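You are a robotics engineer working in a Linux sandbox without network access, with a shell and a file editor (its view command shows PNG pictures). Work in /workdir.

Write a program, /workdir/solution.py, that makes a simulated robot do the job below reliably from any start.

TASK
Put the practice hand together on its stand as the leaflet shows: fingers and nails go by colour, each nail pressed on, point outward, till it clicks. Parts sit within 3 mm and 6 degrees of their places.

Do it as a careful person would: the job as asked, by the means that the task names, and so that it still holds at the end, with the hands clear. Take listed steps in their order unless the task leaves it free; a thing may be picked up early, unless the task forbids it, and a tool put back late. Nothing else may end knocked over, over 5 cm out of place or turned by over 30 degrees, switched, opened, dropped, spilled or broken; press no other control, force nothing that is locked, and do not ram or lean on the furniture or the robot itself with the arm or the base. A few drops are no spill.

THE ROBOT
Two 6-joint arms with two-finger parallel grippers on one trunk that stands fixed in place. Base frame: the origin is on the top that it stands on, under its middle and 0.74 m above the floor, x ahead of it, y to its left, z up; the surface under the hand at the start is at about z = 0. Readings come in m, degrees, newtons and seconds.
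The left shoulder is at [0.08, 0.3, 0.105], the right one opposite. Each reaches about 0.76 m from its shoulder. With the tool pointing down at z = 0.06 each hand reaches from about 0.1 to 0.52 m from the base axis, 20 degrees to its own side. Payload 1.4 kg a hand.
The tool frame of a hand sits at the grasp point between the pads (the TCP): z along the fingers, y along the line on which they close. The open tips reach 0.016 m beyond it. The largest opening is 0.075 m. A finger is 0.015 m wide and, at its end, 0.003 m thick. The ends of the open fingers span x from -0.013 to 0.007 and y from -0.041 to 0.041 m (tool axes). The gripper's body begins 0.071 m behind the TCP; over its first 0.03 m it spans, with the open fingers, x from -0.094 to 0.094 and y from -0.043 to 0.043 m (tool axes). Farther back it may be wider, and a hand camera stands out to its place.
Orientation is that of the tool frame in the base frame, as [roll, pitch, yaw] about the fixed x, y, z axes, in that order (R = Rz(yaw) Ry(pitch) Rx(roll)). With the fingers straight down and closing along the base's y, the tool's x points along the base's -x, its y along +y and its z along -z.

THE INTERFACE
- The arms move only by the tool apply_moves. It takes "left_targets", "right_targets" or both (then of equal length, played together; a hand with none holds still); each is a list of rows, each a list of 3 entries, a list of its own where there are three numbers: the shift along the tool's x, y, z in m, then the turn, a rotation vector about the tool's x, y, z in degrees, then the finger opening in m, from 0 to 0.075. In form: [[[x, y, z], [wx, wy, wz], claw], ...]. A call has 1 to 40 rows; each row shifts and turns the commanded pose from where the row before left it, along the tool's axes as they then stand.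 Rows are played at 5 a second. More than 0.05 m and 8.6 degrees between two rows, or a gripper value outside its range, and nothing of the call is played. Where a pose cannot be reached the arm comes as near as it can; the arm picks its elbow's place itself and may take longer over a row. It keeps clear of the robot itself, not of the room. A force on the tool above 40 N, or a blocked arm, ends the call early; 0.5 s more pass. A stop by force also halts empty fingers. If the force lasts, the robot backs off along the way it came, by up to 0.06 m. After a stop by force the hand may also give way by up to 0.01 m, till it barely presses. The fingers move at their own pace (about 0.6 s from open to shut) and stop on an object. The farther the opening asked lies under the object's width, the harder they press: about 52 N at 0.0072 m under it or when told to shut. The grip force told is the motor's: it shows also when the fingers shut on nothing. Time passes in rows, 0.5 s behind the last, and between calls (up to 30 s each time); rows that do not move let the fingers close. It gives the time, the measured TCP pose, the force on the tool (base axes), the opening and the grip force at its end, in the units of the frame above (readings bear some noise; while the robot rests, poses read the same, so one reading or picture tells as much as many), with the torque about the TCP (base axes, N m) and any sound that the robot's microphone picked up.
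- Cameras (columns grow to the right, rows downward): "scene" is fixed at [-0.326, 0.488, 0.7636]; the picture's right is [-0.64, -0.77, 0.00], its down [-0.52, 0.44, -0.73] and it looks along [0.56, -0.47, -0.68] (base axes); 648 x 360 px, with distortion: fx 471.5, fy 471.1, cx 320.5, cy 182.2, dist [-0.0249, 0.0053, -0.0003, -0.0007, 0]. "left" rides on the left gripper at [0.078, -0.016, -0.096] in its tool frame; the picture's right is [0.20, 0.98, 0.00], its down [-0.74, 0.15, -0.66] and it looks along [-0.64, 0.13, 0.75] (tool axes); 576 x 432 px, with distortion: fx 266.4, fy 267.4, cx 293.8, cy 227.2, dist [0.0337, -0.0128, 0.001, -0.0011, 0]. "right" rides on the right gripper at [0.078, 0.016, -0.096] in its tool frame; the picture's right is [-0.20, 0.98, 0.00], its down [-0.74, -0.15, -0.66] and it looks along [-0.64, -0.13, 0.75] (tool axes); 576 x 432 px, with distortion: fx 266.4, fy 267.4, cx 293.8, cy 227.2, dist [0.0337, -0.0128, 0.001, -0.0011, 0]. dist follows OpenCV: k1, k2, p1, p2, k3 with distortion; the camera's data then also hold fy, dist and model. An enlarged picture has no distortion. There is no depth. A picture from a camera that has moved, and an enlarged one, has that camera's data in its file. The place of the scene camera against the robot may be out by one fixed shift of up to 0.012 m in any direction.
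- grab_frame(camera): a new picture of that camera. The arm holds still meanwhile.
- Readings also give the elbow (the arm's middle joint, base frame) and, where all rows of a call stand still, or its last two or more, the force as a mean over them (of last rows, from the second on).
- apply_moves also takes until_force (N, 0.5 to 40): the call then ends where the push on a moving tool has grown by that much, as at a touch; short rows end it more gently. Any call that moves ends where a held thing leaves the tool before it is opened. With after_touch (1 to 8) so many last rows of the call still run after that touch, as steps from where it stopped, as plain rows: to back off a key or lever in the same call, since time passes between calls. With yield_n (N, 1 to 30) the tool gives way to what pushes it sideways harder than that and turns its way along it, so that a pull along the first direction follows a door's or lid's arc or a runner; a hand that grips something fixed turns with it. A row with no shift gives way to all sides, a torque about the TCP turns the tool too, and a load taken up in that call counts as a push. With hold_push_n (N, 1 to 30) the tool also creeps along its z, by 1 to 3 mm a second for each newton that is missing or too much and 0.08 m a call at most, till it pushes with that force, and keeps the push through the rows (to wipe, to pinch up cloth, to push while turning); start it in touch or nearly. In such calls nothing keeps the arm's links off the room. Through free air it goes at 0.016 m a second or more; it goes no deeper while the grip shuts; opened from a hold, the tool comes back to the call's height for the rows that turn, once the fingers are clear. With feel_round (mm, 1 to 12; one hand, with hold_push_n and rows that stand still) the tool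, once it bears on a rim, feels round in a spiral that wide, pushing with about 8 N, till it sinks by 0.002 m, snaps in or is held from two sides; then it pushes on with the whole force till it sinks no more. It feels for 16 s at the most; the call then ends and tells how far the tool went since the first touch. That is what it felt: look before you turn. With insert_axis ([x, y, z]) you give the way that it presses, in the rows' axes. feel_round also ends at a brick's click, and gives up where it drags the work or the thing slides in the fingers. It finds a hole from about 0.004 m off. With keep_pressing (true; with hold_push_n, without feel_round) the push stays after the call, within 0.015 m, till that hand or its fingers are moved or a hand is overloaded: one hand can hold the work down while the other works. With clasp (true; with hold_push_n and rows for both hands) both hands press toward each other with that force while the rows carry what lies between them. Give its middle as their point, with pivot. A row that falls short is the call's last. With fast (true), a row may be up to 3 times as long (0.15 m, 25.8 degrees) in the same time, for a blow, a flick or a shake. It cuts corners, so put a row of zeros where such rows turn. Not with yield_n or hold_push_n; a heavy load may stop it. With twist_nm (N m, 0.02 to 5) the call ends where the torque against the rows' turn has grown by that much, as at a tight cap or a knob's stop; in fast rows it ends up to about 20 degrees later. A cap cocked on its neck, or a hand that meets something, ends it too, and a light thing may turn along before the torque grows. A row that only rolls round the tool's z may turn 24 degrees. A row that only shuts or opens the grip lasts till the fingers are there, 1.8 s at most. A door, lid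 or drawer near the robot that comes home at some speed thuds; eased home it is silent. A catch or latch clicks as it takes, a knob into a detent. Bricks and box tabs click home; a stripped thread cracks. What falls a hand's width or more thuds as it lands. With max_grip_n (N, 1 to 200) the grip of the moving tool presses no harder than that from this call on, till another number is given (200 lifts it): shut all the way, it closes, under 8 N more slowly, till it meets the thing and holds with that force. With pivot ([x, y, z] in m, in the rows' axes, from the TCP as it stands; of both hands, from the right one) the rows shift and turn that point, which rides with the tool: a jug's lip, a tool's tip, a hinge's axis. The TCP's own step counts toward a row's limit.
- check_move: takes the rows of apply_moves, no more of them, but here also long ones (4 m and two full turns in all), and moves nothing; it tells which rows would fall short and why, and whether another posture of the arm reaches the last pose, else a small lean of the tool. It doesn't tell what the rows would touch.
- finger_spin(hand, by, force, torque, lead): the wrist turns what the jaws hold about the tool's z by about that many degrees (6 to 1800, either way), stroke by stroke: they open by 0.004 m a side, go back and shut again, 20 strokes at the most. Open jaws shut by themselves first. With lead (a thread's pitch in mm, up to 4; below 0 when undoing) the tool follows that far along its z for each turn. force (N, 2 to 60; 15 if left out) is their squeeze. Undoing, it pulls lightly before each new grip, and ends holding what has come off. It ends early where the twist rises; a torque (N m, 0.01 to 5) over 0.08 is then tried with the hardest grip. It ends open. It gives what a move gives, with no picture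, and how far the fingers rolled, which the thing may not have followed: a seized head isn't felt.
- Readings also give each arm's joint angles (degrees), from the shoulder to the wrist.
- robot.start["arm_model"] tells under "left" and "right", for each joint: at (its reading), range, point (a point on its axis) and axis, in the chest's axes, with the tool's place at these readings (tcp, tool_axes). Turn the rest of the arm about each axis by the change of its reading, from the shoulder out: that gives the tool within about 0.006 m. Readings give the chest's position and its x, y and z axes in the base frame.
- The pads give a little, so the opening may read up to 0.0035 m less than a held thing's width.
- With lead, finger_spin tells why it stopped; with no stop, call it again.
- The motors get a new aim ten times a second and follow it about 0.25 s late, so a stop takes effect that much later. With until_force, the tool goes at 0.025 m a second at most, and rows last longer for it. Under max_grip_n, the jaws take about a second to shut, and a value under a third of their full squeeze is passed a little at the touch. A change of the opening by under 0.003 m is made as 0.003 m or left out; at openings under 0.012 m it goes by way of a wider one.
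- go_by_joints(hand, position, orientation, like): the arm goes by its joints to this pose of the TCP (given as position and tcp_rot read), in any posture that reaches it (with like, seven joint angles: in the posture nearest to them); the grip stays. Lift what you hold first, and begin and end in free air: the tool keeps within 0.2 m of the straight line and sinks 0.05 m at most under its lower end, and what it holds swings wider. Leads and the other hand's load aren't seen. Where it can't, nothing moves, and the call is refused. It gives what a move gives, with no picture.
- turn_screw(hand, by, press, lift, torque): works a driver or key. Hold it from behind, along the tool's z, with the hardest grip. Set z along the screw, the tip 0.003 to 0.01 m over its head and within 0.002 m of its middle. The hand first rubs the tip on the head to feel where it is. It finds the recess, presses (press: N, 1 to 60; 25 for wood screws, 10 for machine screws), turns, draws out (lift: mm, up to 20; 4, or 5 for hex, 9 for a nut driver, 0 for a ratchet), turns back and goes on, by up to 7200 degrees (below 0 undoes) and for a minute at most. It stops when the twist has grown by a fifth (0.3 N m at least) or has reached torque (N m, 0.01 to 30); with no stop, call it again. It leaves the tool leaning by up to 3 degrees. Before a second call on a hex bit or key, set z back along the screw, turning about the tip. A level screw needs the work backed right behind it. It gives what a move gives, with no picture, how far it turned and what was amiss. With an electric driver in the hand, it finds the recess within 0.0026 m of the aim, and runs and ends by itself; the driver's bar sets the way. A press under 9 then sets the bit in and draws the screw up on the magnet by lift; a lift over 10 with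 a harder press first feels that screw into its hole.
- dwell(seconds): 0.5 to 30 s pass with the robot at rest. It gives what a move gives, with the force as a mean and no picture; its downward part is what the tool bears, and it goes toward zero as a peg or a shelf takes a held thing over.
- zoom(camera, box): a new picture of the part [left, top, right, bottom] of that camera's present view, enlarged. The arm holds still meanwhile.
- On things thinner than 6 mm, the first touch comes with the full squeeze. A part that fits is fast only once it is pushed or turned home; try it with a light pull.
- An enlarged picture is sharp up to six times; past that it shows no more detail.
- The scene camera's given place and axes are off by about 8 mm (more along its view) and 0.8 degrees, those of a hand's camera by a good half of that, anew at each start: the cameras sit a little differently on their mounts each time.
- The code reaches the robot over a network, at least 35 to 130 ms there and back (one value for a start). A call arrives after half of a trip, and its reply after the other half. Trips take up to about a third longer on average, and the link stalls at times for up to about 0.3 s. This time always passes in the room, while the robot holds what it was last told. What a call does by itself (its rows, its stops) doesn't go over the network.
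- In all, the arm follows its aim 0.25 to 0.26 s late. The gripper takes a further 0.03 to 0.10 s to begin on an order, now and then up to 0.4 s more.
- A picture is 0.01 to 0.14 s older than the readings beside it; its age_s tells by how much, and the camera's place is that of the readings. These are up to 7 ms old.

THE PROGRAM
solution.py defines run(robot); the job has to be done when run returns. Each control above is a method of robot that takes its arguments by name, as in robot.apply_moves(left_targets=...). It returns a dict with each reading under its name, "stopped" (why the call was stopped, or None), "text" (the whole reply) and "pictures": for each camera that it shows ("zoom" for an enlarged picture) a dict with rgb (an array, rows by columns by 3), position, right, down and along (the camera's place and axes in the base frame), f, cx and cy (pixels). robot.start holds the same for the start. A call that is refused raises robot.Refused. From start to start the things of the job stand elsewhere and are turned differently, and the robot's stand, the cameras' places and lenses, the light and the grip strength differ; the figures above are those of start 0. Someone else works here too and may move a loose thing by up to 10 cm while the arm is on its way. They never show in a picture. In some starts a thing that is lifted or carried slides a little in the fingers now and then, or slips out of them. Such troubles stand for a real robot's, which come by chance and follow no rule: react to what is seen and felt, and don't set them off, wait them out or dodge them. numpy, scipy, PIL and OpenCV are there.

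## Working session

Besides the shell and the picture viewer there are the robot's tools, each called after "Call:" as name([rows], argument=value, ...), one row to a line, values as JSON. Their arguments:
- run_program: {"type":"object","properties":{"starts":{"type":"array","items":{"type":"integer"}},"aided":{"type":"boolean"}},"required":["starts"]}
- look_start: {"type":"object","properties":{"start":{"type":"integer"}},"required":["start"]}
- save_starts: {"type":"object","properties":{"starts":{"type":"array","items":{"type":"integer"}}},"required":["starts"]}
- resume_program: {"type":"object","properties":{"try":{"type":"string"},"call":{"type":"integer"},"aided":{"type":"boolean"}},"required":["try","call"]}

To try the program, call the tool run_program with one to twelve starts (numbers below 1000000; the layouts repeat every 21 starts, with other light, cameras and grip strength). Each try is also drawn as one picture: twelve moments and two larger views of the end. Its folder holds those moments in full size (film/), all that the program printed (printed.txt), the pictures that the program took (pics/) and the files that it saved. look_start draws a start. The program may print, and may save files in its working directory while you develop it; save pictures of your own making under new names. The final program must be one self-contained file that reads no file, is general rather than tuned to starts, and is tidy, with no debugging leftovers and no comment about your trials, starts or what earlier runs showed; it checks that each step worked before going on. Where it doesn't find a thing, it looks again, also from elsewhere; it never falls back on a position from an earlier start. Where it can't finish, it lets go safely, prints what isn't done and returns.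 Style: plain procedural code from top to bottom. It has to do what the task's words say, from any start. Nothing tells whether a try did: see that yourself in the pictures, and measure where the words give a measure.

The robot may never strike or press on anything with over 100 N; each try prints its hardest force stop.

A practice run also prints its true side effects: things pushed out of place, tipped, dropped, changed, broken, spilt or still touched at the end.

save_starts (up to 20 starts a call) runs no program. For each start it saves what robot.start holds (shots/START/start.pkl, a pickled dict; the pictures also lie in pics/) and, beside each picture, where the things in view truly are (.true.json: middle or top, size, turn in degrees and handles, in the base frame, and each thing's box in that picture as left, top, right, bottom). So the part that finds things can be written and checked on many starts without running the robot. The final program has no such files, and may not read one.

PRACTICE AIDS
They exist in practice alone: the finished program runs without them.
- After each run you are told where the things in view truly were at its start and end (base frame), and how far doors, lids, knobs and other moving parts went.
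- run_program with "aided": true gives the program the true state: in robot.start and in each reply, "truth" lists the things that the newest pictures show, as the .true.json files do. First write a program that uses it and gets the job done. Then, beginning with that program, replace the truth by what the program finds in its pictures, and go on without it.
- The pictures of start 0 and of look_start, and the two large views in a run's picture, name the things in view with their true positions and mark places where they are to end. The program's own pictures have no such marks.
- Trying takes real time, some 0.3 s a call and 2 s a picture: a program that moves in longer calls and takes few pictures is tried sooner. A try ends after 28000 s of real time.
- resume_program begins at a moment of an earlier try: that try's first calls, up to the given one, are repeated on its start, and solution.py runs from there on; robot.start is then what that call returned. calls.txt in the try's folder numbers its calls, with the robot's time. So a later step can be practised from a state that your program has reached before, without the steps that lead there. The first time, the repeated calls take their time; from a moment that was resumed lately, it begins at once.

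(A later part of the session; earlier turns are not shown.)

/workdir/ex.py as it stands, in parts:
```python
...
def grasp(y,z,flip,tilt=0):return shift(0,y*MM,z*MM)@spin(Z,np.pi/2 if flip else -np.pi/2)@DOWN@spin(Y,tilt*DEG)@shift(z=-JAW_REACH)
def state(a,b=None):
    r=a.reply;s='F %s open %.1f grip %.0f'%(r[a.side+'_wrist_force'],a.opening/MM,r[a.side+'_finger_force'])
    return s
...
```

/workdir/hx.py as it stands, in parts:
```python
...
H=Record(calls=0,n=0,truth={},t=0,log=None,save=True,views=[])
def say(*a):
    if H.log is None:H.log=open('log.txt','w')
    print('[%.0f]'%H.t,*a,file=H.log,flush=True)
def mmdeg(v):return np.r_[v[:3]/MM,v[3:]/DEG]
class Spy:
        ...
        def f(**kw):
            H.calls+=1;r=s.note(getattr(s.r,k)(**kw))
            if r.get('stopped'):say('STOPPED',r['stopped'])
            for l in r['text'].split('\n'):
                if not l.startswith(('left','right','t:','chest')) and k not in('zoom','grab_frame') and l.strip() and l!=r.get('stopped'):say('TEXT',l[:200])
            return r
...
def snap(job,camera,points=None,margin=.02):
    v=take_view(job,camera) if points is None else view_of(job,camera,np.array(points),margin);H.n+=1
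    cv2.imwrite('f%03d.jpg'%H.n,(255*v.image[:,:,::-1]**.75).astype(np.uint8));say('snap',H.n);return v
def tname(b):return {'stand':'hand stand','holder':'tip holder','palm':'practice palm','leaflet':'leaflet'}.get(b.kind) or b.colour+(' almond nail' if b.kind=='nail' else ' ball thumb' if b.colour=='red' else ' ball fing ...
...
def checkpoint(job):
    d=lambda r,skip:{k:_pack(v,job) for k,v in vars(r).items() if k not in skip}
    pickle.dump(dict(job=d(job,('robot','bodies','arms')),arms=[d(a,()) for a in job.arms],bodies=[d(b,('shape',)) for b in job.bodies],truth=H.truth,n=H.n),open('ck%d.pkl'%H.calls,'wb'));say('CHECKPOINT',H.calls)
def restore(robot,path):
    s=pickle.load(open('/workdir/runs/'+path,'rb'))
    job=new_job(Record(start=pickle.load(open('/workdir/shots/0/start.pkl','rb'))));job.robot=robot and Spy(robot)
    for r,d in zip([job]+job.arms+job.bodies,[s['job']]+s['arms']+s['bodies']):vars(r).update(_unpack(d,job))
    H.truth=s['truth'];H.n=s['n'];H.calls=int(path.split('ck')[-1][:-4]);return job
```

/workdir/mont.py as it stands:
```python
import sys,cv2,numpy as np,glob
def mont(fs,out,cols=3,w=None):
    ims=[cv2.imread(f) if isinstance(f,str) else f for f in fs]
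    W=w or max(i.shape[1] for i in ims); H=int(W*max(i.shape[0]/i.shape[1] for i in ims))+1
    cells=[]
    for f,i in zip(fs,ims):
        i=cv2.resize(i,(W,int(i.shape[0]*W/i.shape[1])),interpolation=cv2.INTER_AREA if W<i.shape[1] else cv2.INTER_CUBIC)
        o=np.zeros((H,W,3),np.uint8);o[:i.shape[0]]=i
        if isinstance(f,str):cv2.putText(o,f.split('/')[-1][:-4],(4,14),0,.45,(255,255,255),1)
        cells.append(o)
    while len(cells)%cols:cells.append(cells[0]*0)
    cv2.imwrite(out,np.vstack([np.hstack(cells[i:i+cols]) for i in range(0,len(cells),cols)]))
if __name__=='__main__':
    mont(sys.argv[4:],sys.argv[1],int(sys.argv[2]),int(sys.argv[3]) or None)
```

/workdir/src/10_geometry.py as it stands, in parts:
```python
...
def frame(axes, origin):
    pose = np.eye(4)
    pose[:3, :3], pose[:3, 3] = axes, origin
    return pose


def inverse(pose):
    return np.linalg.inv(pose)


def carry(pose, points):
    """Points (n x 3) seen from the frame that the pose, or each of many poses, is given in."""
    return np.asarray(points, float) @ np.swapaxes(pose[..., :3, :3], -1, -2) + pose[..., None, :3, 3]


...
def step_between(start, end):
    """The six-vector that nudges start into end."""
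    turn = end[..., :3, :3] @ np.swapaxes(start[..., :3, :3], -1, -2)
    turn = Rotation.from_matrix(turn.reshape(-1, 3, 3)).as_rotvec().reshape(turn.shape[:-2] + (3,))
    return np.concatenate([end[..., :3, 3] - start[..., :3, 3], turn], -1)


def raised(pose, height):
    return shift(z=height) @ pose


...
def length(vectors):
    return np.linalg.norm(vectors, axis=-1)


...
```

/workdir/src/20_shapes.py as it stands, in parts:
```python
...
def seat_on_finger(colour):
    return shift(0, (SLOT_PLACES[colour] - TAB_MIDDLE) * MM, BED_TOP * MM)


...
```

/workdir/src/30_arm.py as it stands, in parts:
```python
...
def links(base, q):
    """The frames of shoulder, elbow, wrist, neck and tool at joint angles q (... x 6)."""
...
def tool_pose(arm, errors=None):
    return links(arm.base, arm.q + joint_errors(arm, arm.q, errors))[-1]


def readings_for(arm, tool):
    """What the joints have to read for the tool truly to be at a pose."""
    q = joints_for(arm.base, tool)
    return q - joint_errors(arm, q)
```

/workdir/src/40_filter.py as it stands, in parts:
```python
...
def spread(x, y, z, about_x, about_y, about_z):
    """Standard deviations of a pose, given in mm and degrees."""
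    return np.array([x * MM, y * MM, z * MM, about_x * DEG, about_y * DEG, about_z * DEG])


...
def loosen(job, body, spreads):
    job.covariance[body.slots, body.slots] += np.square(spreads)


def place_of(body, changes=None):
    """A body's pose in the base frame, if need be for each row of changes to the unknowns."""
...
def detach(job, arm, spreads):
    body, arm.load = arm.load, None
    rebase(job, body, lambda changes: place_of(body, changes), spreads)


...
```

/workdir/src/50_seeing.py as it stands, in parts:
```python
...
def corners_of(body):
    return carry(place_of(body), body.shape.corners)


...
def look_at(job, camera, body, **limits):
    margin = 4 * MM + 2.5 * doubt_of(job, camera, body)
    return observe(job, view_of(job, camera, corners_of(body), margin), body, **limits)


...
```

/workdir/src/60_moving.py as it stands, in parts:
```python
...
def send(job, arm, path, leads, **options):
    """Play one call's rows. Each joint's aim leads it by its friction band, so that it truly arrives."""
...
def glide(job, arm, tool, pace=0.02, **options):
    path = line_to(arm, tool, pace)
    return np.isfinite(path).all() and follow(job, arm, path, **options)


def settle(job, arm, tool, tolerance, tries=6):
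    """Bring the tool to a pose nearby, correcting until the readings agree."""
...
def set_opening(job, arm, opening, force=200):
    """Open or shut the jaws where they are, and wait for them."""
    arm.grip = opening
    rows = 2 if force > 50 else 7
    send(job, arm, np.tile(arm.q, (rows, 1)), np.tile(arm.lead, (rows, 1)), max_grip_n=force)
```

```bash
cd /workdir && cat >> ex.py <<'E'
KP=np.array([80,80,80,10,10,10.])
def jac(a,q):
    T=links(a.base,q+np.vstack([np.zeros(6),1e-6*np.eye(6)]))[-1];return step_between(T[0],T[1:]).T/1e-6
def push(job,a,q0,point,F,rows=3):
    F=np.array(F,float);lead=jac(a,q0).T@np.r_[F,np.cross(point-tool_pose(a)[:3,3],F)]/KP
    return send(job,a,np.array([q0]*rows),np.array([lead]*rows))
def tr(b):
    o=H.truth[tname(b)];return 'T %s yaw %d tilt %d'%(np.array(o['centre'])*1000,o['yaw'],o['tilt'])
E
cat > solution.py <<'E'
import sys; sys.path.insert(0,'/workdir')
from ex import *
def run(robot):
    job=restore(robot,'019_start19/ck243.pkl');L,R=job.arms;H.save=2
    a=L;f=job.fingers[0];n=job.nails[0];seat=seat_on_finger(f.colour)
    aim=lambda h:raised(place_of(f)@seat@inverse(n.pose),h)
    err=lambda:mmdeg(step_between(np.eye(4),inverse(place_of(f)@seat)@place_of(n)))
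    for i in range(8):
        glide(job,a,aim(.0075),.004);say('settle',err())
        if length(err()[:2])<.4:break
    q0=readings_for(a,aim(.005));p=carry(place_of(n),[[0,TAB_MIDDLE*MM,-.005]])[0]
    for F in (2,4,6,9,12,15,18,22,26,30,15,5,0):
        push(job,a,q0,p,[0,0,-F]);snap(job,a.camera,corners_of(n),.01);say(F,err(),state(a),tr(n),tr(f))
    set_opening(job,a,.024);detach(job,a,spread(1,1,2,2,2,2));glide(job,a,raised(tool_pose(a),.05))
    look_at(job,a.camera,f);look_at(job,a.camera,n);say('put',err(),tr(n),tr(f))
E
```

```text
(no output)
```

Call:
resume_program(try="019_start19", call=243, aided=true)

```text
start 19: the program ran to its end; ended at 267 s after 31 calls; force stops 0; side effects: none; picture: runs/021_start19/film.png
truly, at the start (base frame, m): hand stand middle [0.288, 0.171, 0.015], turned 88.0 degrees; practice palm middle [0.299, 0.395, 0.011], turned 114.0 degrees; red ball thumb middle [0.144, -0.15, 0.008], turned -74.0 degrees; yellow ball finger middle [0.303, -0.005, 0.008], turned -71.0 degrees; green ball finger middle [0.264, -0.318, 0.008], turned 0.0 degrees; blue ball finger middle [0.172, -0.007, 0.008], turned 72.0 degrees; purple ball finger middle [0.237, -0.184, 0.008], turned 124.0 degrees; red almond nail middle [0.266, -0.104, 0.006], turned 94.0 degrees; yellow almond nail middle [0.358, -0.319, 0.006], turned 8.0 degrees; green almond nail middle [0.343, -0.063, 0.02], turned 90.0 degrees; blue almond nail middle [0.418, -0.084, 0.006], turned -7.0 degrees; purple almond nail middle [0.245, -0.238, 0.006], turned 53.0 degrees; tip holder middle [0.347, -0.155, 0.01], turned 90.0 degrees; leaflet middle [0.598, 0.039, 0.133], turned -77.0 degrees; tall glass middle [0.69, -0.449, 0.075],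 turned -90.0 degrees
truly, at the end (base frame, m): hand stand middle [0.288, 0.171, 0.015], turned 88.0 degrees; practice palm middle [0.33, 0.17, 0.023], turned 86.0 degrees; red ball thumb middle [0.306, 0.111, 0.02], turned 147.0 degrees; yellow ball finger middle [0.237, 0.139, 0.02], turned 108.0 degrees; green ball finger middle [0.264, -0.318, 0.008], turned 0.0 degrees; blue ball finger middle [0.235, 0.204, 0.02], turned 73.0 degrees; purple ball finger middle [0.237, -0.184, 0.008], turned 124.0 degrees; red almond nail middle [0.292, 0.089, 0.028], turned 147.0 degrees; yellow almond nail middle [0.358, -0.319, 0.006], turned 8.0 degrees; green almond nail middle [0.343, -0.063, 0.02], turned 90.0 degrees; blue almond nail middle [0.418, -0.084, 0.006], turned -7.0 degrees; purple almond nail middle [0.245, -0.238, 0.006], turned 53.0 degrees; tip holder middle [0.347, -0.155, 0.01], turned 90.0 degrees; leaflet middle [0.598, 0.039, 0.133], turned -77.0 degrees
```

```bash
cd /workdir && cut -c1-250 runs/021_start19/log.txt | grep -v snap
```

```text
[248] settle [ 0.16 -0.21  7.45 -0.07  0.03 -0.04]
[250] 2 [-1.39 -0.71  5.8  -0.22  0.28 -0.1 ] F [0.7, 1.0, 0.2] open 13.9 grip 50 T [295.  91.  29.] yaw 147 tilt 4 T [306. 111.  20.] yaw 147 tilt 0
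[251] 4 [-1.28 -0.88  4.62 -0.28  0.29  0.2 ] F [-0.1, -0.4, 2.7] open 13.9 grip 50 T [295.  91.  28.] yaw 147 tilt 4 T [306. 111.  20.] yaw 147 tilt 0
[252] 6 [-1.19 -1.06  4.41 -0.34  0.22  0.19] F [-0.9, -0.4, 4.5] open 13.9 grip 50 T [295.  91.  28.] yaw 147 tilt 4 T [306. 111.  20.] yaw 147 tilt 0
[253] 9 [-1.53 -1.42  4.01 -0.48  0.24  0.29] F [-0.3, 0.5, 7.4] open 13.9 grip 50 T [295.  91.  28.] yaw 147 tilt 4 T [306. 111.  20.] yaw 147 tilt 1
[254] 12 [-1.5  -1.47  3.77 -0.51  0.21  0.41] F [-0.2, 0.2, 9.4] open 13.9 grip 50 T [295.  90.  28.] yaw 147 tilt 4 T [306. 111.  20.] yaw 147 tilt 1
[256] 15 [-1.65 -1.2   3.55 -0.51  0.25  0.55] F [0.9, 0.1, 14.0] open 13.9 grip 50 T [295.  90.  28.] yaw 147 tilt 4 T [306. 111.  20.] yaw 148 tilt 1
[257] 18 [-1.76 -0.64  3.45 -0.3   0.29  0.56] F [-0.2, -1.1, 16.4] open 13.9 grip 50 T [295.  89.  28.] yaw 147 tilt 3 T [306. 111.  20.] yaw 148 tilt 1
[258] 22 [-2.17 -0.2   3.   -0.18  0.19  0.63] F [-0.3, 0.7, 18.5] open 13.9 grip 50 T [294.  88.  28.] yaw 147 tilt 3 T [307. 111.  20.] yaw 148 tilt 1
[259] 26 [-1.81  0.43  2.67 -0.28 -0.01  0.43] F [-0.2, -0.3, 24.5] open 13.9 grip 50 T [295.  88.  27.] yaw 147 tilt 3 T [306. 111.  20.] yaw 148 tilt 1
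[261] 30 [-0.05  0.24 -0.49 -0.31 -0.58  0.45] F [-1.1, -0.2, 26.8] open 13.9 grip 50 T [295.  88.  27.] yaw 147 tilt 3 T [306. 111.  20.] yaw 148 tilt 1
[262] 15 [-2.25  1.06  3.49 -0.09  0.02  0.6 ] F [0.1, 1.1, 13.5] open 13.9 grip 50 T [295.  88.  28.] yaw 147 tilt 3 T [306. 111.  20.] yaw 148 tilt 1
[263] 5 [-1.76  1.76  4.6   0.12  0.11  0.77] F [0.7, 0.2, 3.8] open 13.9 grip 50 T [294.  88.  28.] yaw 148 tilt 3 T [306. 111.  20.] yaw 149 tilt 0
[264] 0 [ 1.08  2.45  5.85  0.32 -0.54  0.65] F [-0.1, 0.3, -0.1] open 13.9 grip 50 T [292.  89.  28.] yaw 147 tilt 3 T [306. 111.  20.] yaw 147 tilt 0
[267] fit 78 left red finger match 0.38 n 8 surprise 3.4 [-2.21  1.   -0.11  0.2   0.4  -0.28]
[267] fit 79 left red nail match 0.93 n 67 surprise 1.7 [-1.01 -0.48  2.13  2.01 -0.17 -0.64]
[267] put [ 0.82  3.76  7.73 -1.36 -1.26  0.16] T [292.  89.  28.] yaw 147 tilt 6 T [306. 111.  20.] yaw 147 tilt 0
```

```bash
cd /workdir && cat >> ex.py <<'E'
def nudge(job,a,dq,rows=1):
    lead=np.where(np.abs(dq)>1e-6,np.sign(dq)*FRICTION_BAND,0)
    return send(job,a,np.array([a.q+dq*(k+1)/rows for k in range(rows)]),np.array([lead]*rows))
def point_jac(a,p):
    J=jac(a,a.q);return J[:3]+np.cross(J[3:].T,p-tool_pose(a)[:3,3]).T
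E
cat > solution.py <<'E'
import sys; sys.path.insert(0,'/workdir')
from ex import *
def run(robot):
    job=restore(robot,'019_start19/ck243.pkl');L,R=job.arms;H.save=2
    a=L;f=job.fingers[0];n=job.nails[0];seat=seat_on_finger(f.colour)
    aim=lambda h:raised(place_of(f)@seat@inverse(n.pose),h)
    err=lambda:mmdeg(step_between(np.eye(4),inverse(place_of(f)@seat)@place_of(n)))
    tab=lambda T:carry(T,[[0,TAB_MIDDLE*MM,-TAB_DEPTH*MM]])[0]
    for i in range(12):
        p=tab(place_of(n));J=point_jac(a,p);miss=tab(place_of(f)@seat)+[0,0,.005]-p
        d=np.linalg.solve(J[:,[0,1,3]],miss);dq=np.array([d[0],0,0,d[2],0,0]);off=length(J)*0
        off=np.abs(dq)*length(J.T);say('settle',err(),dq/DEG,off/MM,a.lead/DEG)
        if off.max()<.25*MM:break
        nudge(job,a,dq*(off>.2*MM))
    nudge(job,a,np.array([0,d[1]+.002/.3,0,0,0,0]),4);say('down',err(),state(a),tr(n))
    q0=a.q.copy();p=tab(place_of(n))
    for F in (2,4,6,9,12,15,18,22,26,30,15,5,0):
        push(job,a,a.q if F<5 else q0,p,[0,0,-F]);snap(job,a.camera,corners_of(n),.01);say(F,err(),state(a),tr(n),tr(f))
        if F<5:q0=a.q.copy()
    set_opening(job,a,.024);detach(job,a,spread(1,1,2,2,2,2));glide(job,a,raised(tool_pose(a),.05))
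    look_at(job,a.camera,f);look_at(job,a.camera,n);say('put',err(),tr(n),tr(f))
E
```

```text
(no output)
```

Call:
resume_program(try="019_start19", call=243, aided=true)

```text
start 19: the program ran to its end; ended at 269 s after 33 calls; force stops 0; side effects: none; picture: runs/022_start19/film.png
truly, at the start (base frame, m): hand stand middle [0.288, 0.171, 0.015], turned 88.0 degrees; practice palm middle [0.299, 0.395, 0.011], turned 114.0 degrees; red ball thumb middle [0.144, -0.15, 0.008], turned -74.0 degrees; yellow ball finger middle [0.303, -0.005, 0.008], turned -71.0 degrees; green ball finger middle [0.264, -0.318, 0.008], turned 0.0 degrees; blue ball finger middle [0.172, -0.007, 0.008], turned 72.0 degrees; purple ball finger middle [0.237, -0.184, 0.008], turned 124.0 degrees; red almond nail middle [0.266, -0.104, 0.006], turned 94.0 degrees; yellow almond nail middle [0.358, -0.319, 0.006], turned 8.0 degrees; green almond nail middle [0.343, -0.063, 0.02], turned 90.0 degrees; blue almond nail middle [0.418, -0.084, 0.006], turned -7.0 degrees; purple almond nail middle [0.245, -0.238, 0.006], turned 53.0 degrees; tip holder middle [0.347, -0.155, 0.01], turned 90.0 degrees; leaflet middle [0.598, 0.039, 0.133], turned -77.0 degrees; tall glass middle [0.69, -0.449, 0.075], turned -90.0 degrees
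truly, at the end (base frame, m): hand stand middle [0.288, 0.171, 0.015], turned 88.0 degrees; practice palm middle [0.33, 0.17, 0.023], turned 86.0 degrees; red ball thumb middle [0.306, 0.111, 0.02], turned 149.0 degrees; yellow ball finger middle [0.237, 0.139, 0.02], turned 108.0 degrees; green ball finger middle [0.264, -0.318, 0.008], turned 0.0 degrees; blue ball finger middle [0.235, 0.204, 0.02], turned 73.0 degrees; purple ball finger middle [0.237, -0.184, 0.008], turned 124.0 degrees; red almond nail middle [0.293, 0.09, 0.026], turned 149.0 degrees; yellow almond nail middle [0.358, -0.319, 0.006], turned 8.0 degrees; green almond nail middle [0.343, -0.063, 0.02], turned 90.0 degrees; blue almond nail middle [0.418, -0.084, 0.006], turned -7.0 degrees; purple almond nail middle [0.245, -0.238, 0.006], turned 53.0 degrees; tip holder middle [0.347, -0.155, 0.01], turned 90.0 degrees; leaflet middle [0.598, 0.039, 0.133], turned -77.0 degrees
```

```bash
cd /workdir && cut -c1-250 runs/022_start19/log.txt | grep -v snap
```

```text
[248] settle [-0.96  1.46  8.44  0.34  0.24  0.34] [0.23 0.   0.   0.07 0.   0.  ] [1.23 0.   0.   0.31 0.   0.  ] [ 0.05 -0.4   0.26 -0.02 -0.   -0.02]
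[248] settle [-0.41  0.35  7.86  0.25  0.05  0.65] [ 0.02  0.    0.   -0.06  0.    0.  ] [0.13 0.   0.   0.28 0.   0.  ] [ 0.29 -0.05 -0.08  0.2   0.08  0.16]
[249] settle [-0.71  0.47  8.06  0.25  0.05  0.76] [ 0.04  0.    0.   -0.01  0.    0.  ] [0.24 0.   0.   0.03 0.   0.  ] [ 0.12 -0.03  0.09 -0.32 -0.01  0.12]
[250] down [-0.29  0.48  5.8   0.25 -0.44  0.98] F [-0.4, 0.4, 1.3] open 13.9 grip 50 T [294.  90.  29.] yaw 148 tilt 3
[252] 2 [-0.3   0.07  5.63  0.11 -0.38  1.04] F [-1.0, 0.4, 0.2] open 13.9 grip 50 T [294.  90.  29.] yaw 148 tilt 3 T [307. 111.  20.] yaw 148 tilt 0
[253] 4 [-0.49 -0.25  5.48 -0.01 -0.34  1.07] F [-0.2, -0.2, 1.0] open 13.9 grip 50 T [294.  90.  29.] yaw 148 tilt 3 T [307. 111.  20.] yaw 148 tilt 0
[254] 6 [-0.56 -0.54  4.38 -0.08 -0.36  1.03] F [-0.2, -0.3, 4.2] open 13.9 grip 50 T [294.  90.  28.] yaw 148 tilt 3 T [307. 111.  20.] yaw 148 tilt 0
[255] 9 [-0.47 -0.88  2.84 -0.18 -0.38  1.17] F [-0.8, 1.2, 6.6] open 13.9 grip 50 T [294.  90.  27.] yaw 148 tilt 3 T [307. 111.  20.] yaw 148 tilt 0
[256] 12 [-0.52 -0.76  2.48 -0.36 -0.36  1.22] F [-0.1, 1.0, 9.6] open 13.9 grip 50 T [294.  90.  26.] yaw 148 tilt 3 T [307. 111.  20.] yaw 148 tilt 0
[258] 15 [-0.6  -0.65  1.77 -0.61 -0.51  1.42] F [-0.8, 0.7, 11.4] open 13.9 grip 50 T [294.  90.  26.] yaw 148 tilt 4 T [307. 111.  20.] yaw 148 tilt 0
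[259] 18 [-0.68 -0.85  1.34 -0.64 -0.64  1.34] F [-0.3, 0.8, 14.2] open 13.9 grip 50 T [294.  90.  26.] yaw 148 tilt 4 T [307. 111.  20.] yaw 148 tilt 0
[260] 22 [-0.7  -0.84  1.11 -0.69 -0.63  1.34] F [0.8, 0.0, 18.8] open 13.9 grip 50 T [294.  90.  26.] yaw 148 tilt 4 T [307. 111.  20.] yaw 148 tilt 1
[261] 26 [-0.68 -0.98  0.74 -0.77 -0.68  1.44] F [-0.2, -0.4, 20.6] open 13.9 grip 50 T [294.  90.  25.] yaw 148 tilt 4 T [307. 111.  20.] yaw 148 tilt 1
[262] 30 [ 1.28 -0.83 -0.79 -0.82 -0.9   1.41] F [0.4, 0.0, 25.9] open 13.9 grip 50 T [294.  90.  25.] yaw 148 tilt 4 T [307. 111.  20.] yaw 148 tilt 1
[264] 15 [-0.74  0.02  1.55 -0.58 -0.59  1.53] F [-0.4, 1.7, 10.4] open 14.0 grip 50 T [294.  90.  26.] yaw 148 tilt 4 T [307. 111.  20.] yaw 148 tilt 2
[265] 5 [-0.46  0.86  2.91 -0.32 -0.61  1.67] F [0.0, 0.3, 3.2] open 14.0 grip 50 T [294.  90.  26.] yaw 149 tilt 4 T [307. 110.  20.] yaw 149 tilt 3
[266] 0 [-0.43  1.56  3.37 -0.15 -0.74  2.34] F [-0.3, 0.7, 0.6] open 13.9 grip 50 T [294.  90.  26.] yaw 149 tilt 4 T [306. 110.  21.] yaw 149 tilt 3
[268] fit 78 left red finger match 0.91 n 20 surprise 1.4 [-0.86  0.17 -0.09  0.02  0.28 -0.28]
[268] fit 79 left red nail match 0.94 n 68 surprise 1.4 [ 0.53  0.33  1.47  0.92 -1.91 -1.01]
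[268] put [-1.12  1.19  5.35 -1.99  0.57  1.69] T [293.  90.  26.] yaw 149 tilt 5 T [306. 111.  20.] yaw 149 tilt 0
```

```bash
cd /workdir && cat > solution.py <<'E'
import sys; sys.path.insert(0,'/workdir')
from ex import *
def run(robot):
    job=restore(robot,'019_start19/ck243.pkl');L,R=job.arms;H.save=2
    a=L;f=job.fingers[0];n=job.nails[0];seat=seat_on_finger(f.colour)
    aim=lambda h:raised(place_of(f)@seat@inverse(n.pose),h)
    err=lambda:mmdeg(step_between(np.eye(4),inverse(place_of(f)@seat)@place_of(n)))
    tab=lambda T:carry(T,[[0,TAB_MIDDLE*MM,-TAB_DEPTH*MM]])[0]
    for i in range(12):
        p=tab(place_of(n));J=point_jac(a,p);miss=tab(place_of(f)@seat)+[0,0,.005]-p
        d=np.linalg.solve(J[:,[0,1,3]],miss);dq=np.array([d[0],0,0,d[2],0,0]);off=length(J)*0
        off=np.abs(dq)*length(J.T);say('settle',err(),dq/DEG,off/MM,a.lead/DEG)
        if off.max()<.25*MM:break
        nudge(job,a,dq*(off>.2*MM))
    nudge(job,a,np.array([0,d[1]+.002/.3,0,0,0,0]),4);say('down',err(),state(a),tr(n))
    q0=a.q.copy();p=tab(place_of(n))
    for F in (4,8,12,16,8,0):
        push(job,a,a.q if F<5 else q0,p,[0,0,-F]);say(F,err(),state(a),tr(n),tr(f))
        if F<5:q0=a.q.copy()
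    set_opening(job,a,.024);detach(job,a,spread(1,1,2,2,2,2));glide(job,a,raised(tool_pose(a),.025))
    look_at(job,a.camera,n);say('put',err(),tr(n),tr(f))
    set_opening(job,a,.006);checkpoint(job)
    T=lambda h:frame((place_of(f)@grasp(0,0,0))[:3,:3],carry(place_of(n),[[0,-.0035,.0064+JAW_REACH+h*MM]])[0])
    glide(job,a,T(4),.004);settle(job,a,T(4),.6*MM);say('above',mmdeg(step_between(T(0),tool_pose(a))))
    nudge(job,a,np.array([0,.007/.3,0,0,0,0]),4);say('down',mmdeg(step_between(T(0),tool_pose(a))),state(a),tr(n))
    q0=a.q.copy();p=carry(tool_pose(a),[[0,0,JAW_REACH]])[0]
    for F in (4,8,12,16,20,24,28,32,15,0):
        push(job,a,a.q if F<5 else q0,p,[0,0,-F]);snap(job,a.camera,corners_of(n),.01);say(F,mmdeg(step_between(T(0),tool_pose(a))),state(a),tr(n),tr(f))
        if F<5:q0=a.q.copy()
    glide(job,a,raised(tool_pose(a),.03));set_opening(job,a,.04);loosen(job,n,spread(1,1,3,3,3,1))
    look_at(job,a.camera,n);say('put',err(),tr(n),tr(f))
E
```

```text
(no output)
```

Call:
resume_program(try="019_start19", call=243, aided=true)

```text
start 19: the program ran to its end; ended at 282 s after 44 calls; force stops 0; side effects: none; picture: runs/023_start19/film.png
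truly, at the start (base frame, m): hand stand middle [0.288, 0.171, 0.015], turned 88.0 degrees; practice palm middle [0.299, 0.395, 0.011], turned 114.0 degrees; red ball thumb middle [0.144, -0.15, 0.008], turned -74.0 degrees; yellow ball finger middle [0.303, -0.005, 0.008], turned -71.0 degrees; green ball finger middle [0.264, -0.318, 0.008], turned 0.0 degrees; blue ball finger middle [0.172, -0.007, 0.008], turned 72.0 degrees; purple ball finger middle [0.237, -0.184, 0.008], turned 124.0 degrees; red almond nail middle [0.266, -0.104, 0.006], turned 94.0 degrees; yellow almond nail middle [0.358, -0.319, 0.006], turned 8.0 degrees; green almond nail middle [0.343, -0.063, 0.02], turned 90.0 degrees; blue almond nail middle [0.418, -0.084, 0.006], turned -7.0 degrees; purple almond nail middle [0.245, -0.238, 0.006], turned 53.0 degrees; tip holder middle [0.347, -0.155, 0.01], turned 90.0 degrees; leaflet middle [0.598, 0.039, 0.133], turned -77.0 degrees; tall glass middle [0.69, -0.449, 0.075], turned -90.0 degrees
truly, at the end (base frame, m): hand stand middle [0.288, 0.171, 0.015], turned 88.0 degrees; practice palm middle [0.33, 0.17, 0.023], turned 86.0 degrees; red ball thumb middle [0.307, 0.111, 0.02], turned 150.0 degrees; yellow ball finger middle [0.237, 0.139, 0.02], turned 108.0 degrees; green ball finger middle [0.264, -0.318, 0.008], turned 0.0 degrees; blue ball finger middle [0.235, 0.204, 0.02], turned 73.0 degrees; purple ball finger middle [0.237, -0.184, 0.008], turned 124.0 degrees; red almond nail middle [0.295, 0.09, 0.022], turned 149.0 degrees; yellow almond nail middle [0.358, -0.319, 0.006], turned 8.0 degrees; green almond nail middle [0.343, -0.063, 0.02], turned 90.0 degrees; blue almond nail middle [0.418, -0.084, 0.006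], turned -7.0 degrees; purple almond nail middle [0.245, -0.238, 0.006], turned 53.0 degrees; tip holder middle [0.347, -0.155, 0.01], turned 90.0 degrees; leaflet middle [0.598, 0.039, 0.133], turned -77.0 degrees
```

```bash
cd /workdir && cut -c1-250 runs/023_start19/log.txt | grep -v "snap\|settle"; python3 mont.py /tmp/m.png 4 400 $(ls runs/023_start19/f*.jpg)
```

```text
[250] down [-0.29  0.48  5.8   0.25 -0.44  0.98] F [-0.4, 0.4, 1.3] open 13.9 grip 50 T [294.  90.  29.] yaw 148 tilt 3
[252] 4 [ 0.06 -0.08  4.9   0.06 -0.53  1.07] F [-1.3, 1.4, 1.4] open 13.9 grip 50 T [294.  90.  28.] yaw 148 tilt 3 T [307. 111.  20.] yaw 148 tilt 0
[253] 8 [-0.69 -0.67  3.37 -0.24 -0.63  1.14] F [0.6, -0.7, 6.2] open 13.9 grip 50 T [294.  90.  27.] yaw 148 tilt 3 T [307. 111.  20.] yaw 148 tilt 0
[254] 12 [-0.63 -0.99  2.17 -0.33 -0.63  1.23] F [0.2, -0.3, 8.5] open 13.9 grip 51 T [294.  90.  26.] yaw 148 tilt 3 T [307. 111.  20.] yaw 148 tilt 0
[255] 16 [-0.52 -1.31  1.8  -0.43 -0.53  1.32] F [-0.5, -0.2, 15.3] open 13.9 grip 50 T [294.  90.  26.] yaw 148 tilt 3 T [307. 111.  20.] yaw 148 tilt 0
[256] 8 [-0.48 -0.72  2.39 -0.23 -0.53  1.25] F [0.2, 0.4, 7.4] open 13.9 grip 50 T [294.  90.  26.] yaw 148 tilt 3 T [307. 111.  20.] yaw 148 tilt 1
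[257] 0 [-0.51  0.74  3.18 -0.02 -0.52  1.63] F [-0.3, 1.7, 2.4] open 13.9 grip 50 T [294.  90.  26.] yaw 148 tilt 3 T [307. 111.  20.] yaw 148 tilt 1
[260] fit 65 left red nail match 0.97 n 70 surprise 1.6 [-0.67 -0.08  1.91  1.58 -1.75 -0.31]
[260] put [-0.45  1.48  5.26 -2.18  0.25  1.31] T [294.  90.  26.] yaw 149 tilt 4 T [306. 111.  20.] yaw 149 tilt 0
[261] CHECKPOINT 256
[266] above [ 0.9  -0.28  4.17 -0.11 -0.14  0.13]
[268] down [ 0.26 -0.13 -0.98  0.39  0.84  0.05] F [-1.1, 0.4, 1.1] open 5.9 grip 0 T [294.  90.  26.] yaw 149 tilt 2
[269] 4 [ 1.46  1.11 -1.54  0.57  0.66  0.05] F [0.6, -0.1, 2.5] open 5.9 grip 0 T [294.  90.  26.] yaw 149 tilt 2 T [306. 111.  20.] yaw 149 tilt 0
[270] 8 [ 2.18  1.35 -2.31  0.71  0.52  0.06] F [-0.6, -0.1, 6.8] open 5.9 grip 0 T [294.  90.  26.] yaw 149 tilt 1 T [306. 111.  20.] yaw 149 tilt 0
[271] 12 [ 2.51  1.31 -3.25  0.73  0.44  0.1 ] F [0.3, -1.5, 10.8] open 5.9 grip 1 T [294.  90.  25.] yaw 149 tilt 2 T [306. 111.  20.] yaw 149 tilt 0
[273] 16 [ 2.35  1.61 -4.8   0.94  0.67  0.07] F [-0.7, 0.1, 13.6] open 6.0 grip 0 T [295.  90.  24.] yaw 149 tilt 2 T [307. 111.  20.] yaw 149 tilt 0
[274] 20 [ 2.66  1.81 -7.6   1.11  0.67  0.3 ] F [0.6, -1.2, 16.6] open 6.0 grip 0 T [295.  90.  22.] yaw 149 tilt 1 T [307. 111.  20.] yaw 149 tilt 1
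[275] 24 [ 2.73  1.99 -8.    1.18  0.66  0.32] F [-0.2, -0.4, 19.9] open 6.0 grip 0 T [295.  90.  22.] yaw 149 tilt 1 T [307. 111.  20.] yaw 149 tilt 1
[276] 28 [ 2.15  2.69 -9.15  1.47  0.94  0.3 ] F [0.2, -1.3, 22.9] open 6.0 grip 0 T [295.  90.  22.] yaw 149 tilt 2 T [307. 111.  20.] yaw 150 tilt 1
[278] 32 [  1.28   3.54 -10.61   1.71   1.09   0.21] F [0.8, -0.6, 25.6] open 6.0 grip 1 T [295.  90.  21.] yaw 149 tilt 2 T [307. 111.  20.] yaw 150 tilt 1
[279] 15 [ 2.73  1.63 -7.36  1.18  0.76  0.24] F [-0.1, -0.5, 12.4] open 6.0 grip 1 T [295.  90.  22.] yaw 149 tilt 1 T [307. 111.  20.] yaw 150 tilt 1
[280] 0 [ 1.78 -0.96 -4.34  0.8   0.99  0.25] F [-1.4, 0.7, -0.4] open 5.9 grip 0 T [295.  90.  22.] yaw 149 tilt 0 T [307. 111.  20.] yaw 150 tilt 0
[282] fit 76 left red nail match 0.94 n 68 surprise 1.7 [ 1.09  0.04 -3.39 -1.59  2.26  0.41]
[282] put [-1.17  0.89  1.89  0.38 -0.86  1.64] T [295.  90.  22.] yaw 149 tilt 0 T [307. 111.  20.] yaw 150 tilt 0
```

View /tmp/m.png

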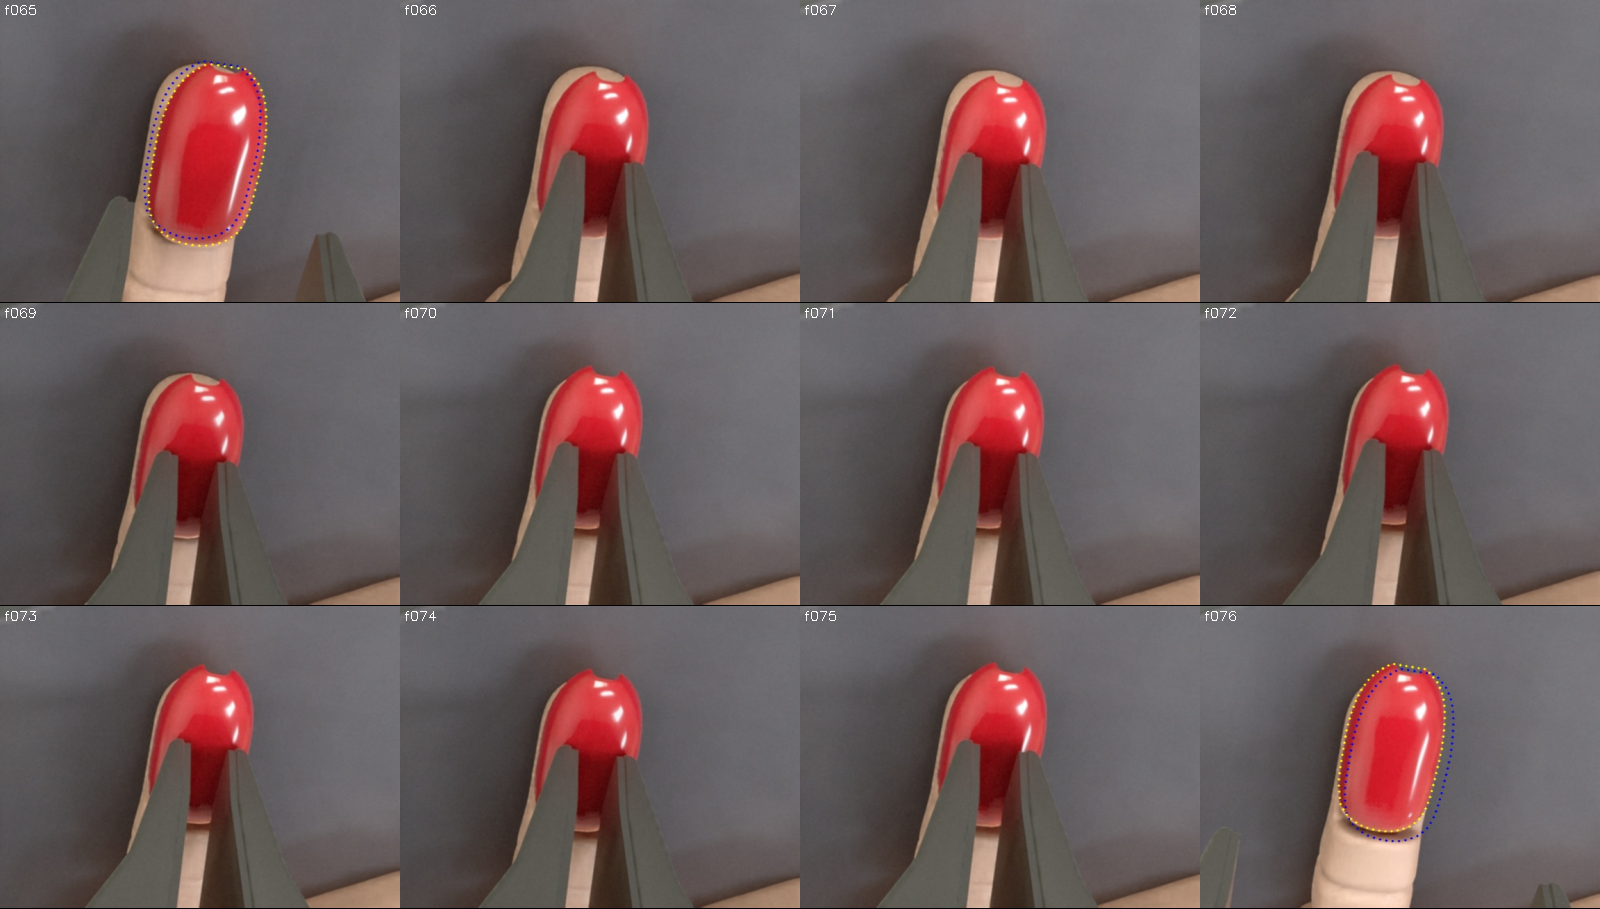

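```bash
cd /workdir && cat > solution.py <<'E'
import sys; sys.path.insert(0,'/workdir')
from ex import *
def run(robot):
    job=restore(robot,'023_start19/ck256.pkl');L,R=job.arms;H.save=2
    a=L;f=job.fingers[0];n=job.nails[0];seat=seat_on_finger(f.colour)
    T=lambda h:frame((place_of(f)@grasp(0,0,0))[:3,:3],carry(place_of(n),[[0,-.0035,.0064+JAW_REACH+h*MM]])[0])
    glide(job,a,T(4),.004);settle(job,a,T(4),.6*MM);say('above',mmdeg(step_between(T(0),tool_pose(a))))
    nudge(job,a,np.array([0,.007/.3,0,0,0,0]),4);say('down',mmdeg(step_between(T(0),tool_pose(a))),state(a),tr(n))
    q0=a.q.copy();p=carry(tool_pose(a),[[0,0,JAW_REACH]])[0]
    for F in (4,8,12,16,20,24,28,32,36,15,0):
        push(job,a,a.q if F<5 else q0,p,[0,0,-F]);say(F,mmdeg(step_between(T(0),tool_pose(a))),state(a),tr(n),tr(f))
        say([l for l in a.reply['text'].split('\n') if not l.startswith(('left_','right_','chest','t:'))],[k for k in a.reply if not k.startswith(('left_','right_','chest'))])
        if F<5:q0=a.q.copy()
    glide(job,a,raised(tool_pose(a),.03));say(H.truth[tname(n)])
E
```

```text
(no output)
```

Call:
resume_program(try="023_start19", call=256, aided=true)

```text
start 19: the program crashed; ended at 276 s after 15 calls; force stops 0; side effects: ph nail0 is still touched; picture: runs/024_start19/film.png
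truly, at the start (base frame, m): hand stand middle [0.288, 0.171, 0.015], turned 88.0 degrees; practice palm middle [0.299, 0.395, 0.011], turned 114.0 degrees; red ball thumb middle [0.144, -0.15, 0.008], turned -74.0 degrees; yellow ball finger middle [0.303, -0.005, 0.008], turned -71.0 degrees; green ball finger middle [0.264, -0.318, 0.008], turned 0.0 degrees; blue ball finger middle [0.172, -0.007, 0.008], turned 72.0 degrees; purple ball finger middle [0.237, -0.184, 0.008], turned 124.0 degrees; red almond nail middle [0.266, -0.104, 0.006], turned 94.0 degrees; yellow almond nail middle [0.358, -0.319, 0.006], turned 8.0 degrees; green almond nail middle [0.343, -0.063, 0.02], turned 90.0 degrees; blue almond nail middle [0.418, -0.084, 0.006], turned -7.0 degrees; purple almond nail middle [0.245, -0.238, 0.006], turned 53.0 degrees; tip holder middle [0.347, -0.155, 0.01], turned 90.0 degrees; leaflet middle [0.598, 0.039, 0.133], turned -77.0 degrees; tall glass middle [0.69, -0.449, 0.075], turned -90.0 degrees
truly, at the end (base frame, m): hand stand middle [0.288, 0.171, 0.015], turned 88.0 degrees; practice palm middle [0.33, 0.17, 0.023], turned 86.0 degrees; red ball thumb middle [0.307, 0.111, 0.02], turned 150.0 degrees; yellow ball finger middle [0.237, 0.139, 0.02], turned 108.0 degrees; green ball finger middle [0.264, -0.318, 0.008], turned 0.0 degrees; blue ball finger middle [0.235, 0.204, 0.02], turned 73.0 degrees; purple ball finger middle [0.237, -0.184, 0.008], turned 124.0 degrees; red almond nail middle [0.295, 0.09, 0.021], turned 149.0 degrees; yellow almond nail middle [0.358, -0.319, 0.006], turned 8.0 degrees; green almond nail middle [0.343, -0.063, 0.02], turned 90.0 degrees; blue almond nail middle [0.418, -0.084, 0.006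], turned -7.0 degrees; purple almond nail middle [0.245, -0.238, 0.006], turned 53.0 degrees; tip holder middle [0.347, -0.155, 0.01], turned 90.0 degrees; leaflet middle [0.598, 0.039, 0.133], turned -77.0 degrees
Traceback (most recent call last):
  File "solution.py", line 11, in run
    push(job,a,a.q if F<5 else q0,p,[0,0,-F]);say(F,mmdeg(step_between(T(0),tool_pose(a))),state(a),tr(n),tr(f))
    ~~~~^^^^^^^^^^^^^^^^^^^^^^^^^^^^^^^^^^^^^
  File "/workdir/ex.py", line 59, in push
    return send(job,a,np.array([q0]*rows),np.array([lead]*rows))
  File "/workdir/v/all.py", line 713, in send
    aims = np.vstack([arm.q + arm.lead, path + leads])
            ~~~~~~~~^^^^^^^^^^^^^^^^^^^^^^^^^^^^^^^^^^
  File "/workdir/hx.py", line 18, in f
    H.calls+=1;r=s.note(getattr(s.r,k)(**kw))
                        ~~~~~~~~~~~~~~^^^^^^
Refused: row 1 steps farther than a row can; nothing moved
```

```bash
cd /workdir && cut -c1-330 runs/024_start19/log.txt | grep -v "snap\|settle"
```

```text
[264] above [ 0.07  0.16  4.17 -0.25  0.18  0.08]
[266] down [-0.18  0.07 -1.03  0.03  0.83  0.19] F [-0.3, -0.1, 1.8] open 5.9 grip 0 T [294.  90.  26.] yaw 149 tilt 4
[267] 4 [ 1.07  0.91 -1.93  0.1   0.55  0.16] F [0.9, -0.7, 4.4] open 5.9 grip 0 T [294.  90.  26.] yaw 150 tilt 1 T [306. 111.  20.] yaw 149 tilt 0
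[267] ["left joints allow a turn about the tool's z of: [220.0, -20.0]"] ['stopped', 'text', 't', "left joints allow a turn about the tool's z of", 'truth', 'pictures']
[268] 8 [ 1.67  1.4  -2.63  0.21  0.36  0.07] F [0.1, 0.4, 6.7] open 5.9 grip 0 T [294.  90.  26.] yaw 149 tilt 2 T [306. 111.  20.] yaw 149 tilt 0
[268] ["left joints allow a turn about the tool's z of: [220.0, -20.0]"] ['stopped', 'text', 't', "left joints allow a turn about the tool's z of", 'truth', 'pictures']
[269] 12 [ 1.74  1.31 -3.23  0.21  0.36  0.12] F [0.3, -0.4, 10.5] open 6.0 grip 1 T [295.  90.  26.] yaw 149 tilt 2 T [306. 111.  20.] yaw 149 tilt 0
[269] ["left joints allow a turn about the tool's z of: [220.0, -20.0]"] ['stopped', 'text', 't', "left joints allow a turn about the tool's z of", 'truth', 'pictures']
[270] 16 [ 1.84  1.59 -4.65  0.35  0.4   0.11] F [-0.4, -0.4, 13.3] open 6.2 grip 1 T [295.  90.  24.] yaw 149 tilt 2 T [306. 111.  20.] yaw 149 tilt 0
[270] ["left joints allow a turn about the tool's z of: [220.0, -20.0]"] ['stopped', 'text', 't', "left joints allow a turn about the tool's z of", 'truth', 'pictures']
[271] 20 [ 1.74  1.61 -7.75  0.35  0.4   0.24] F [-0.2, -1.4, 17.1] open 6.0 grip 0 T [295.  90.  22.] yaw 149 tilt 1 T [307. 111.  20.] yaw 150 tilt 1
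[272] 24 [ 1.94  1.82 -8.05  0.43  0.34  0.25] F [-0.7, -1.1, 20.9] open 6.0 grip 1 T [295.  90.  22.] yaw 149 tilt 1 T [307. 111.  20.] yaw 150 tilt 1
[272] ["left joints allow a turn about the tool's z of: [220.0, -20.0]"] ['stopped', 'text', 't', "left joints allow a turn about the tool's z of", 'truth', 'pictures']
[274] 28 [ 1.47  2.49 -9.9   0.73  0.63  0.11] F [-0.9, -1.1, 24.2] open 6.0 grip 1 T [295.  90.  21.] yaw 149 tilt 1 T [307. 111.  20.] yaw 150 tilt 1
[274] ["left joints allow a turn about the tool's z of: [220.0, -20.0]"] ['stopped', 'text', 't', "left joints allow a turn about the tool's z of", 'truth', 'pictures']
[275] 32 [  0.13   3.61 -12.72   1.07   0.99   0.23] F [-0.8, -0.3, 26.5] open 6.0 grip 1 T [295.  90.  21.] yaw 149 tilt 1 T [307. 111.  20.] yaw 150 tilt 1
[275] ["left joints allow a turn about the tool's z of: [220.0, -20.0]"] ['stopped', 'text', 't', "left joints allow a turn about the tool's z of", 'truth', 'pictures']
[276] 36 [  0.23   3.91 -13.12   1.16   0.94   0.14] F [0.2, -0.2, 29.5] open 6.0 grip 1 T [295.  90.  21.] yaw 149 tilt 2 T [307. 111.  20.] yaw 150 tilt 1
[276] ["left joints allow a turn about the tool's z of: [220.0, -20.0]"] ['stopped', 'text', 't', "left joints allow a turn about the tool's z of", 'truth', 'pictures']
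```

```bash
cd /workdir && grep -i "snap" runs/024_start19/log.txt runs/023_start19/log.txt | grep -v "snap [0-9]" | cut -c1-400
```

```text
runs/024_start19/log.txt:[271] TEXT heard: snap
runs/024_start19/log.txt:[271] ["left joints allow a turn about the tool's z of: [220.0, -20.0]", 'heard: snap'] ['stopped', 'text', 't', "left joints allow a turn about the tool's z of", 'heard', 'truth', 'pictures']
runs/023_start19/log.txt:[274] TEXT heard: snap
```

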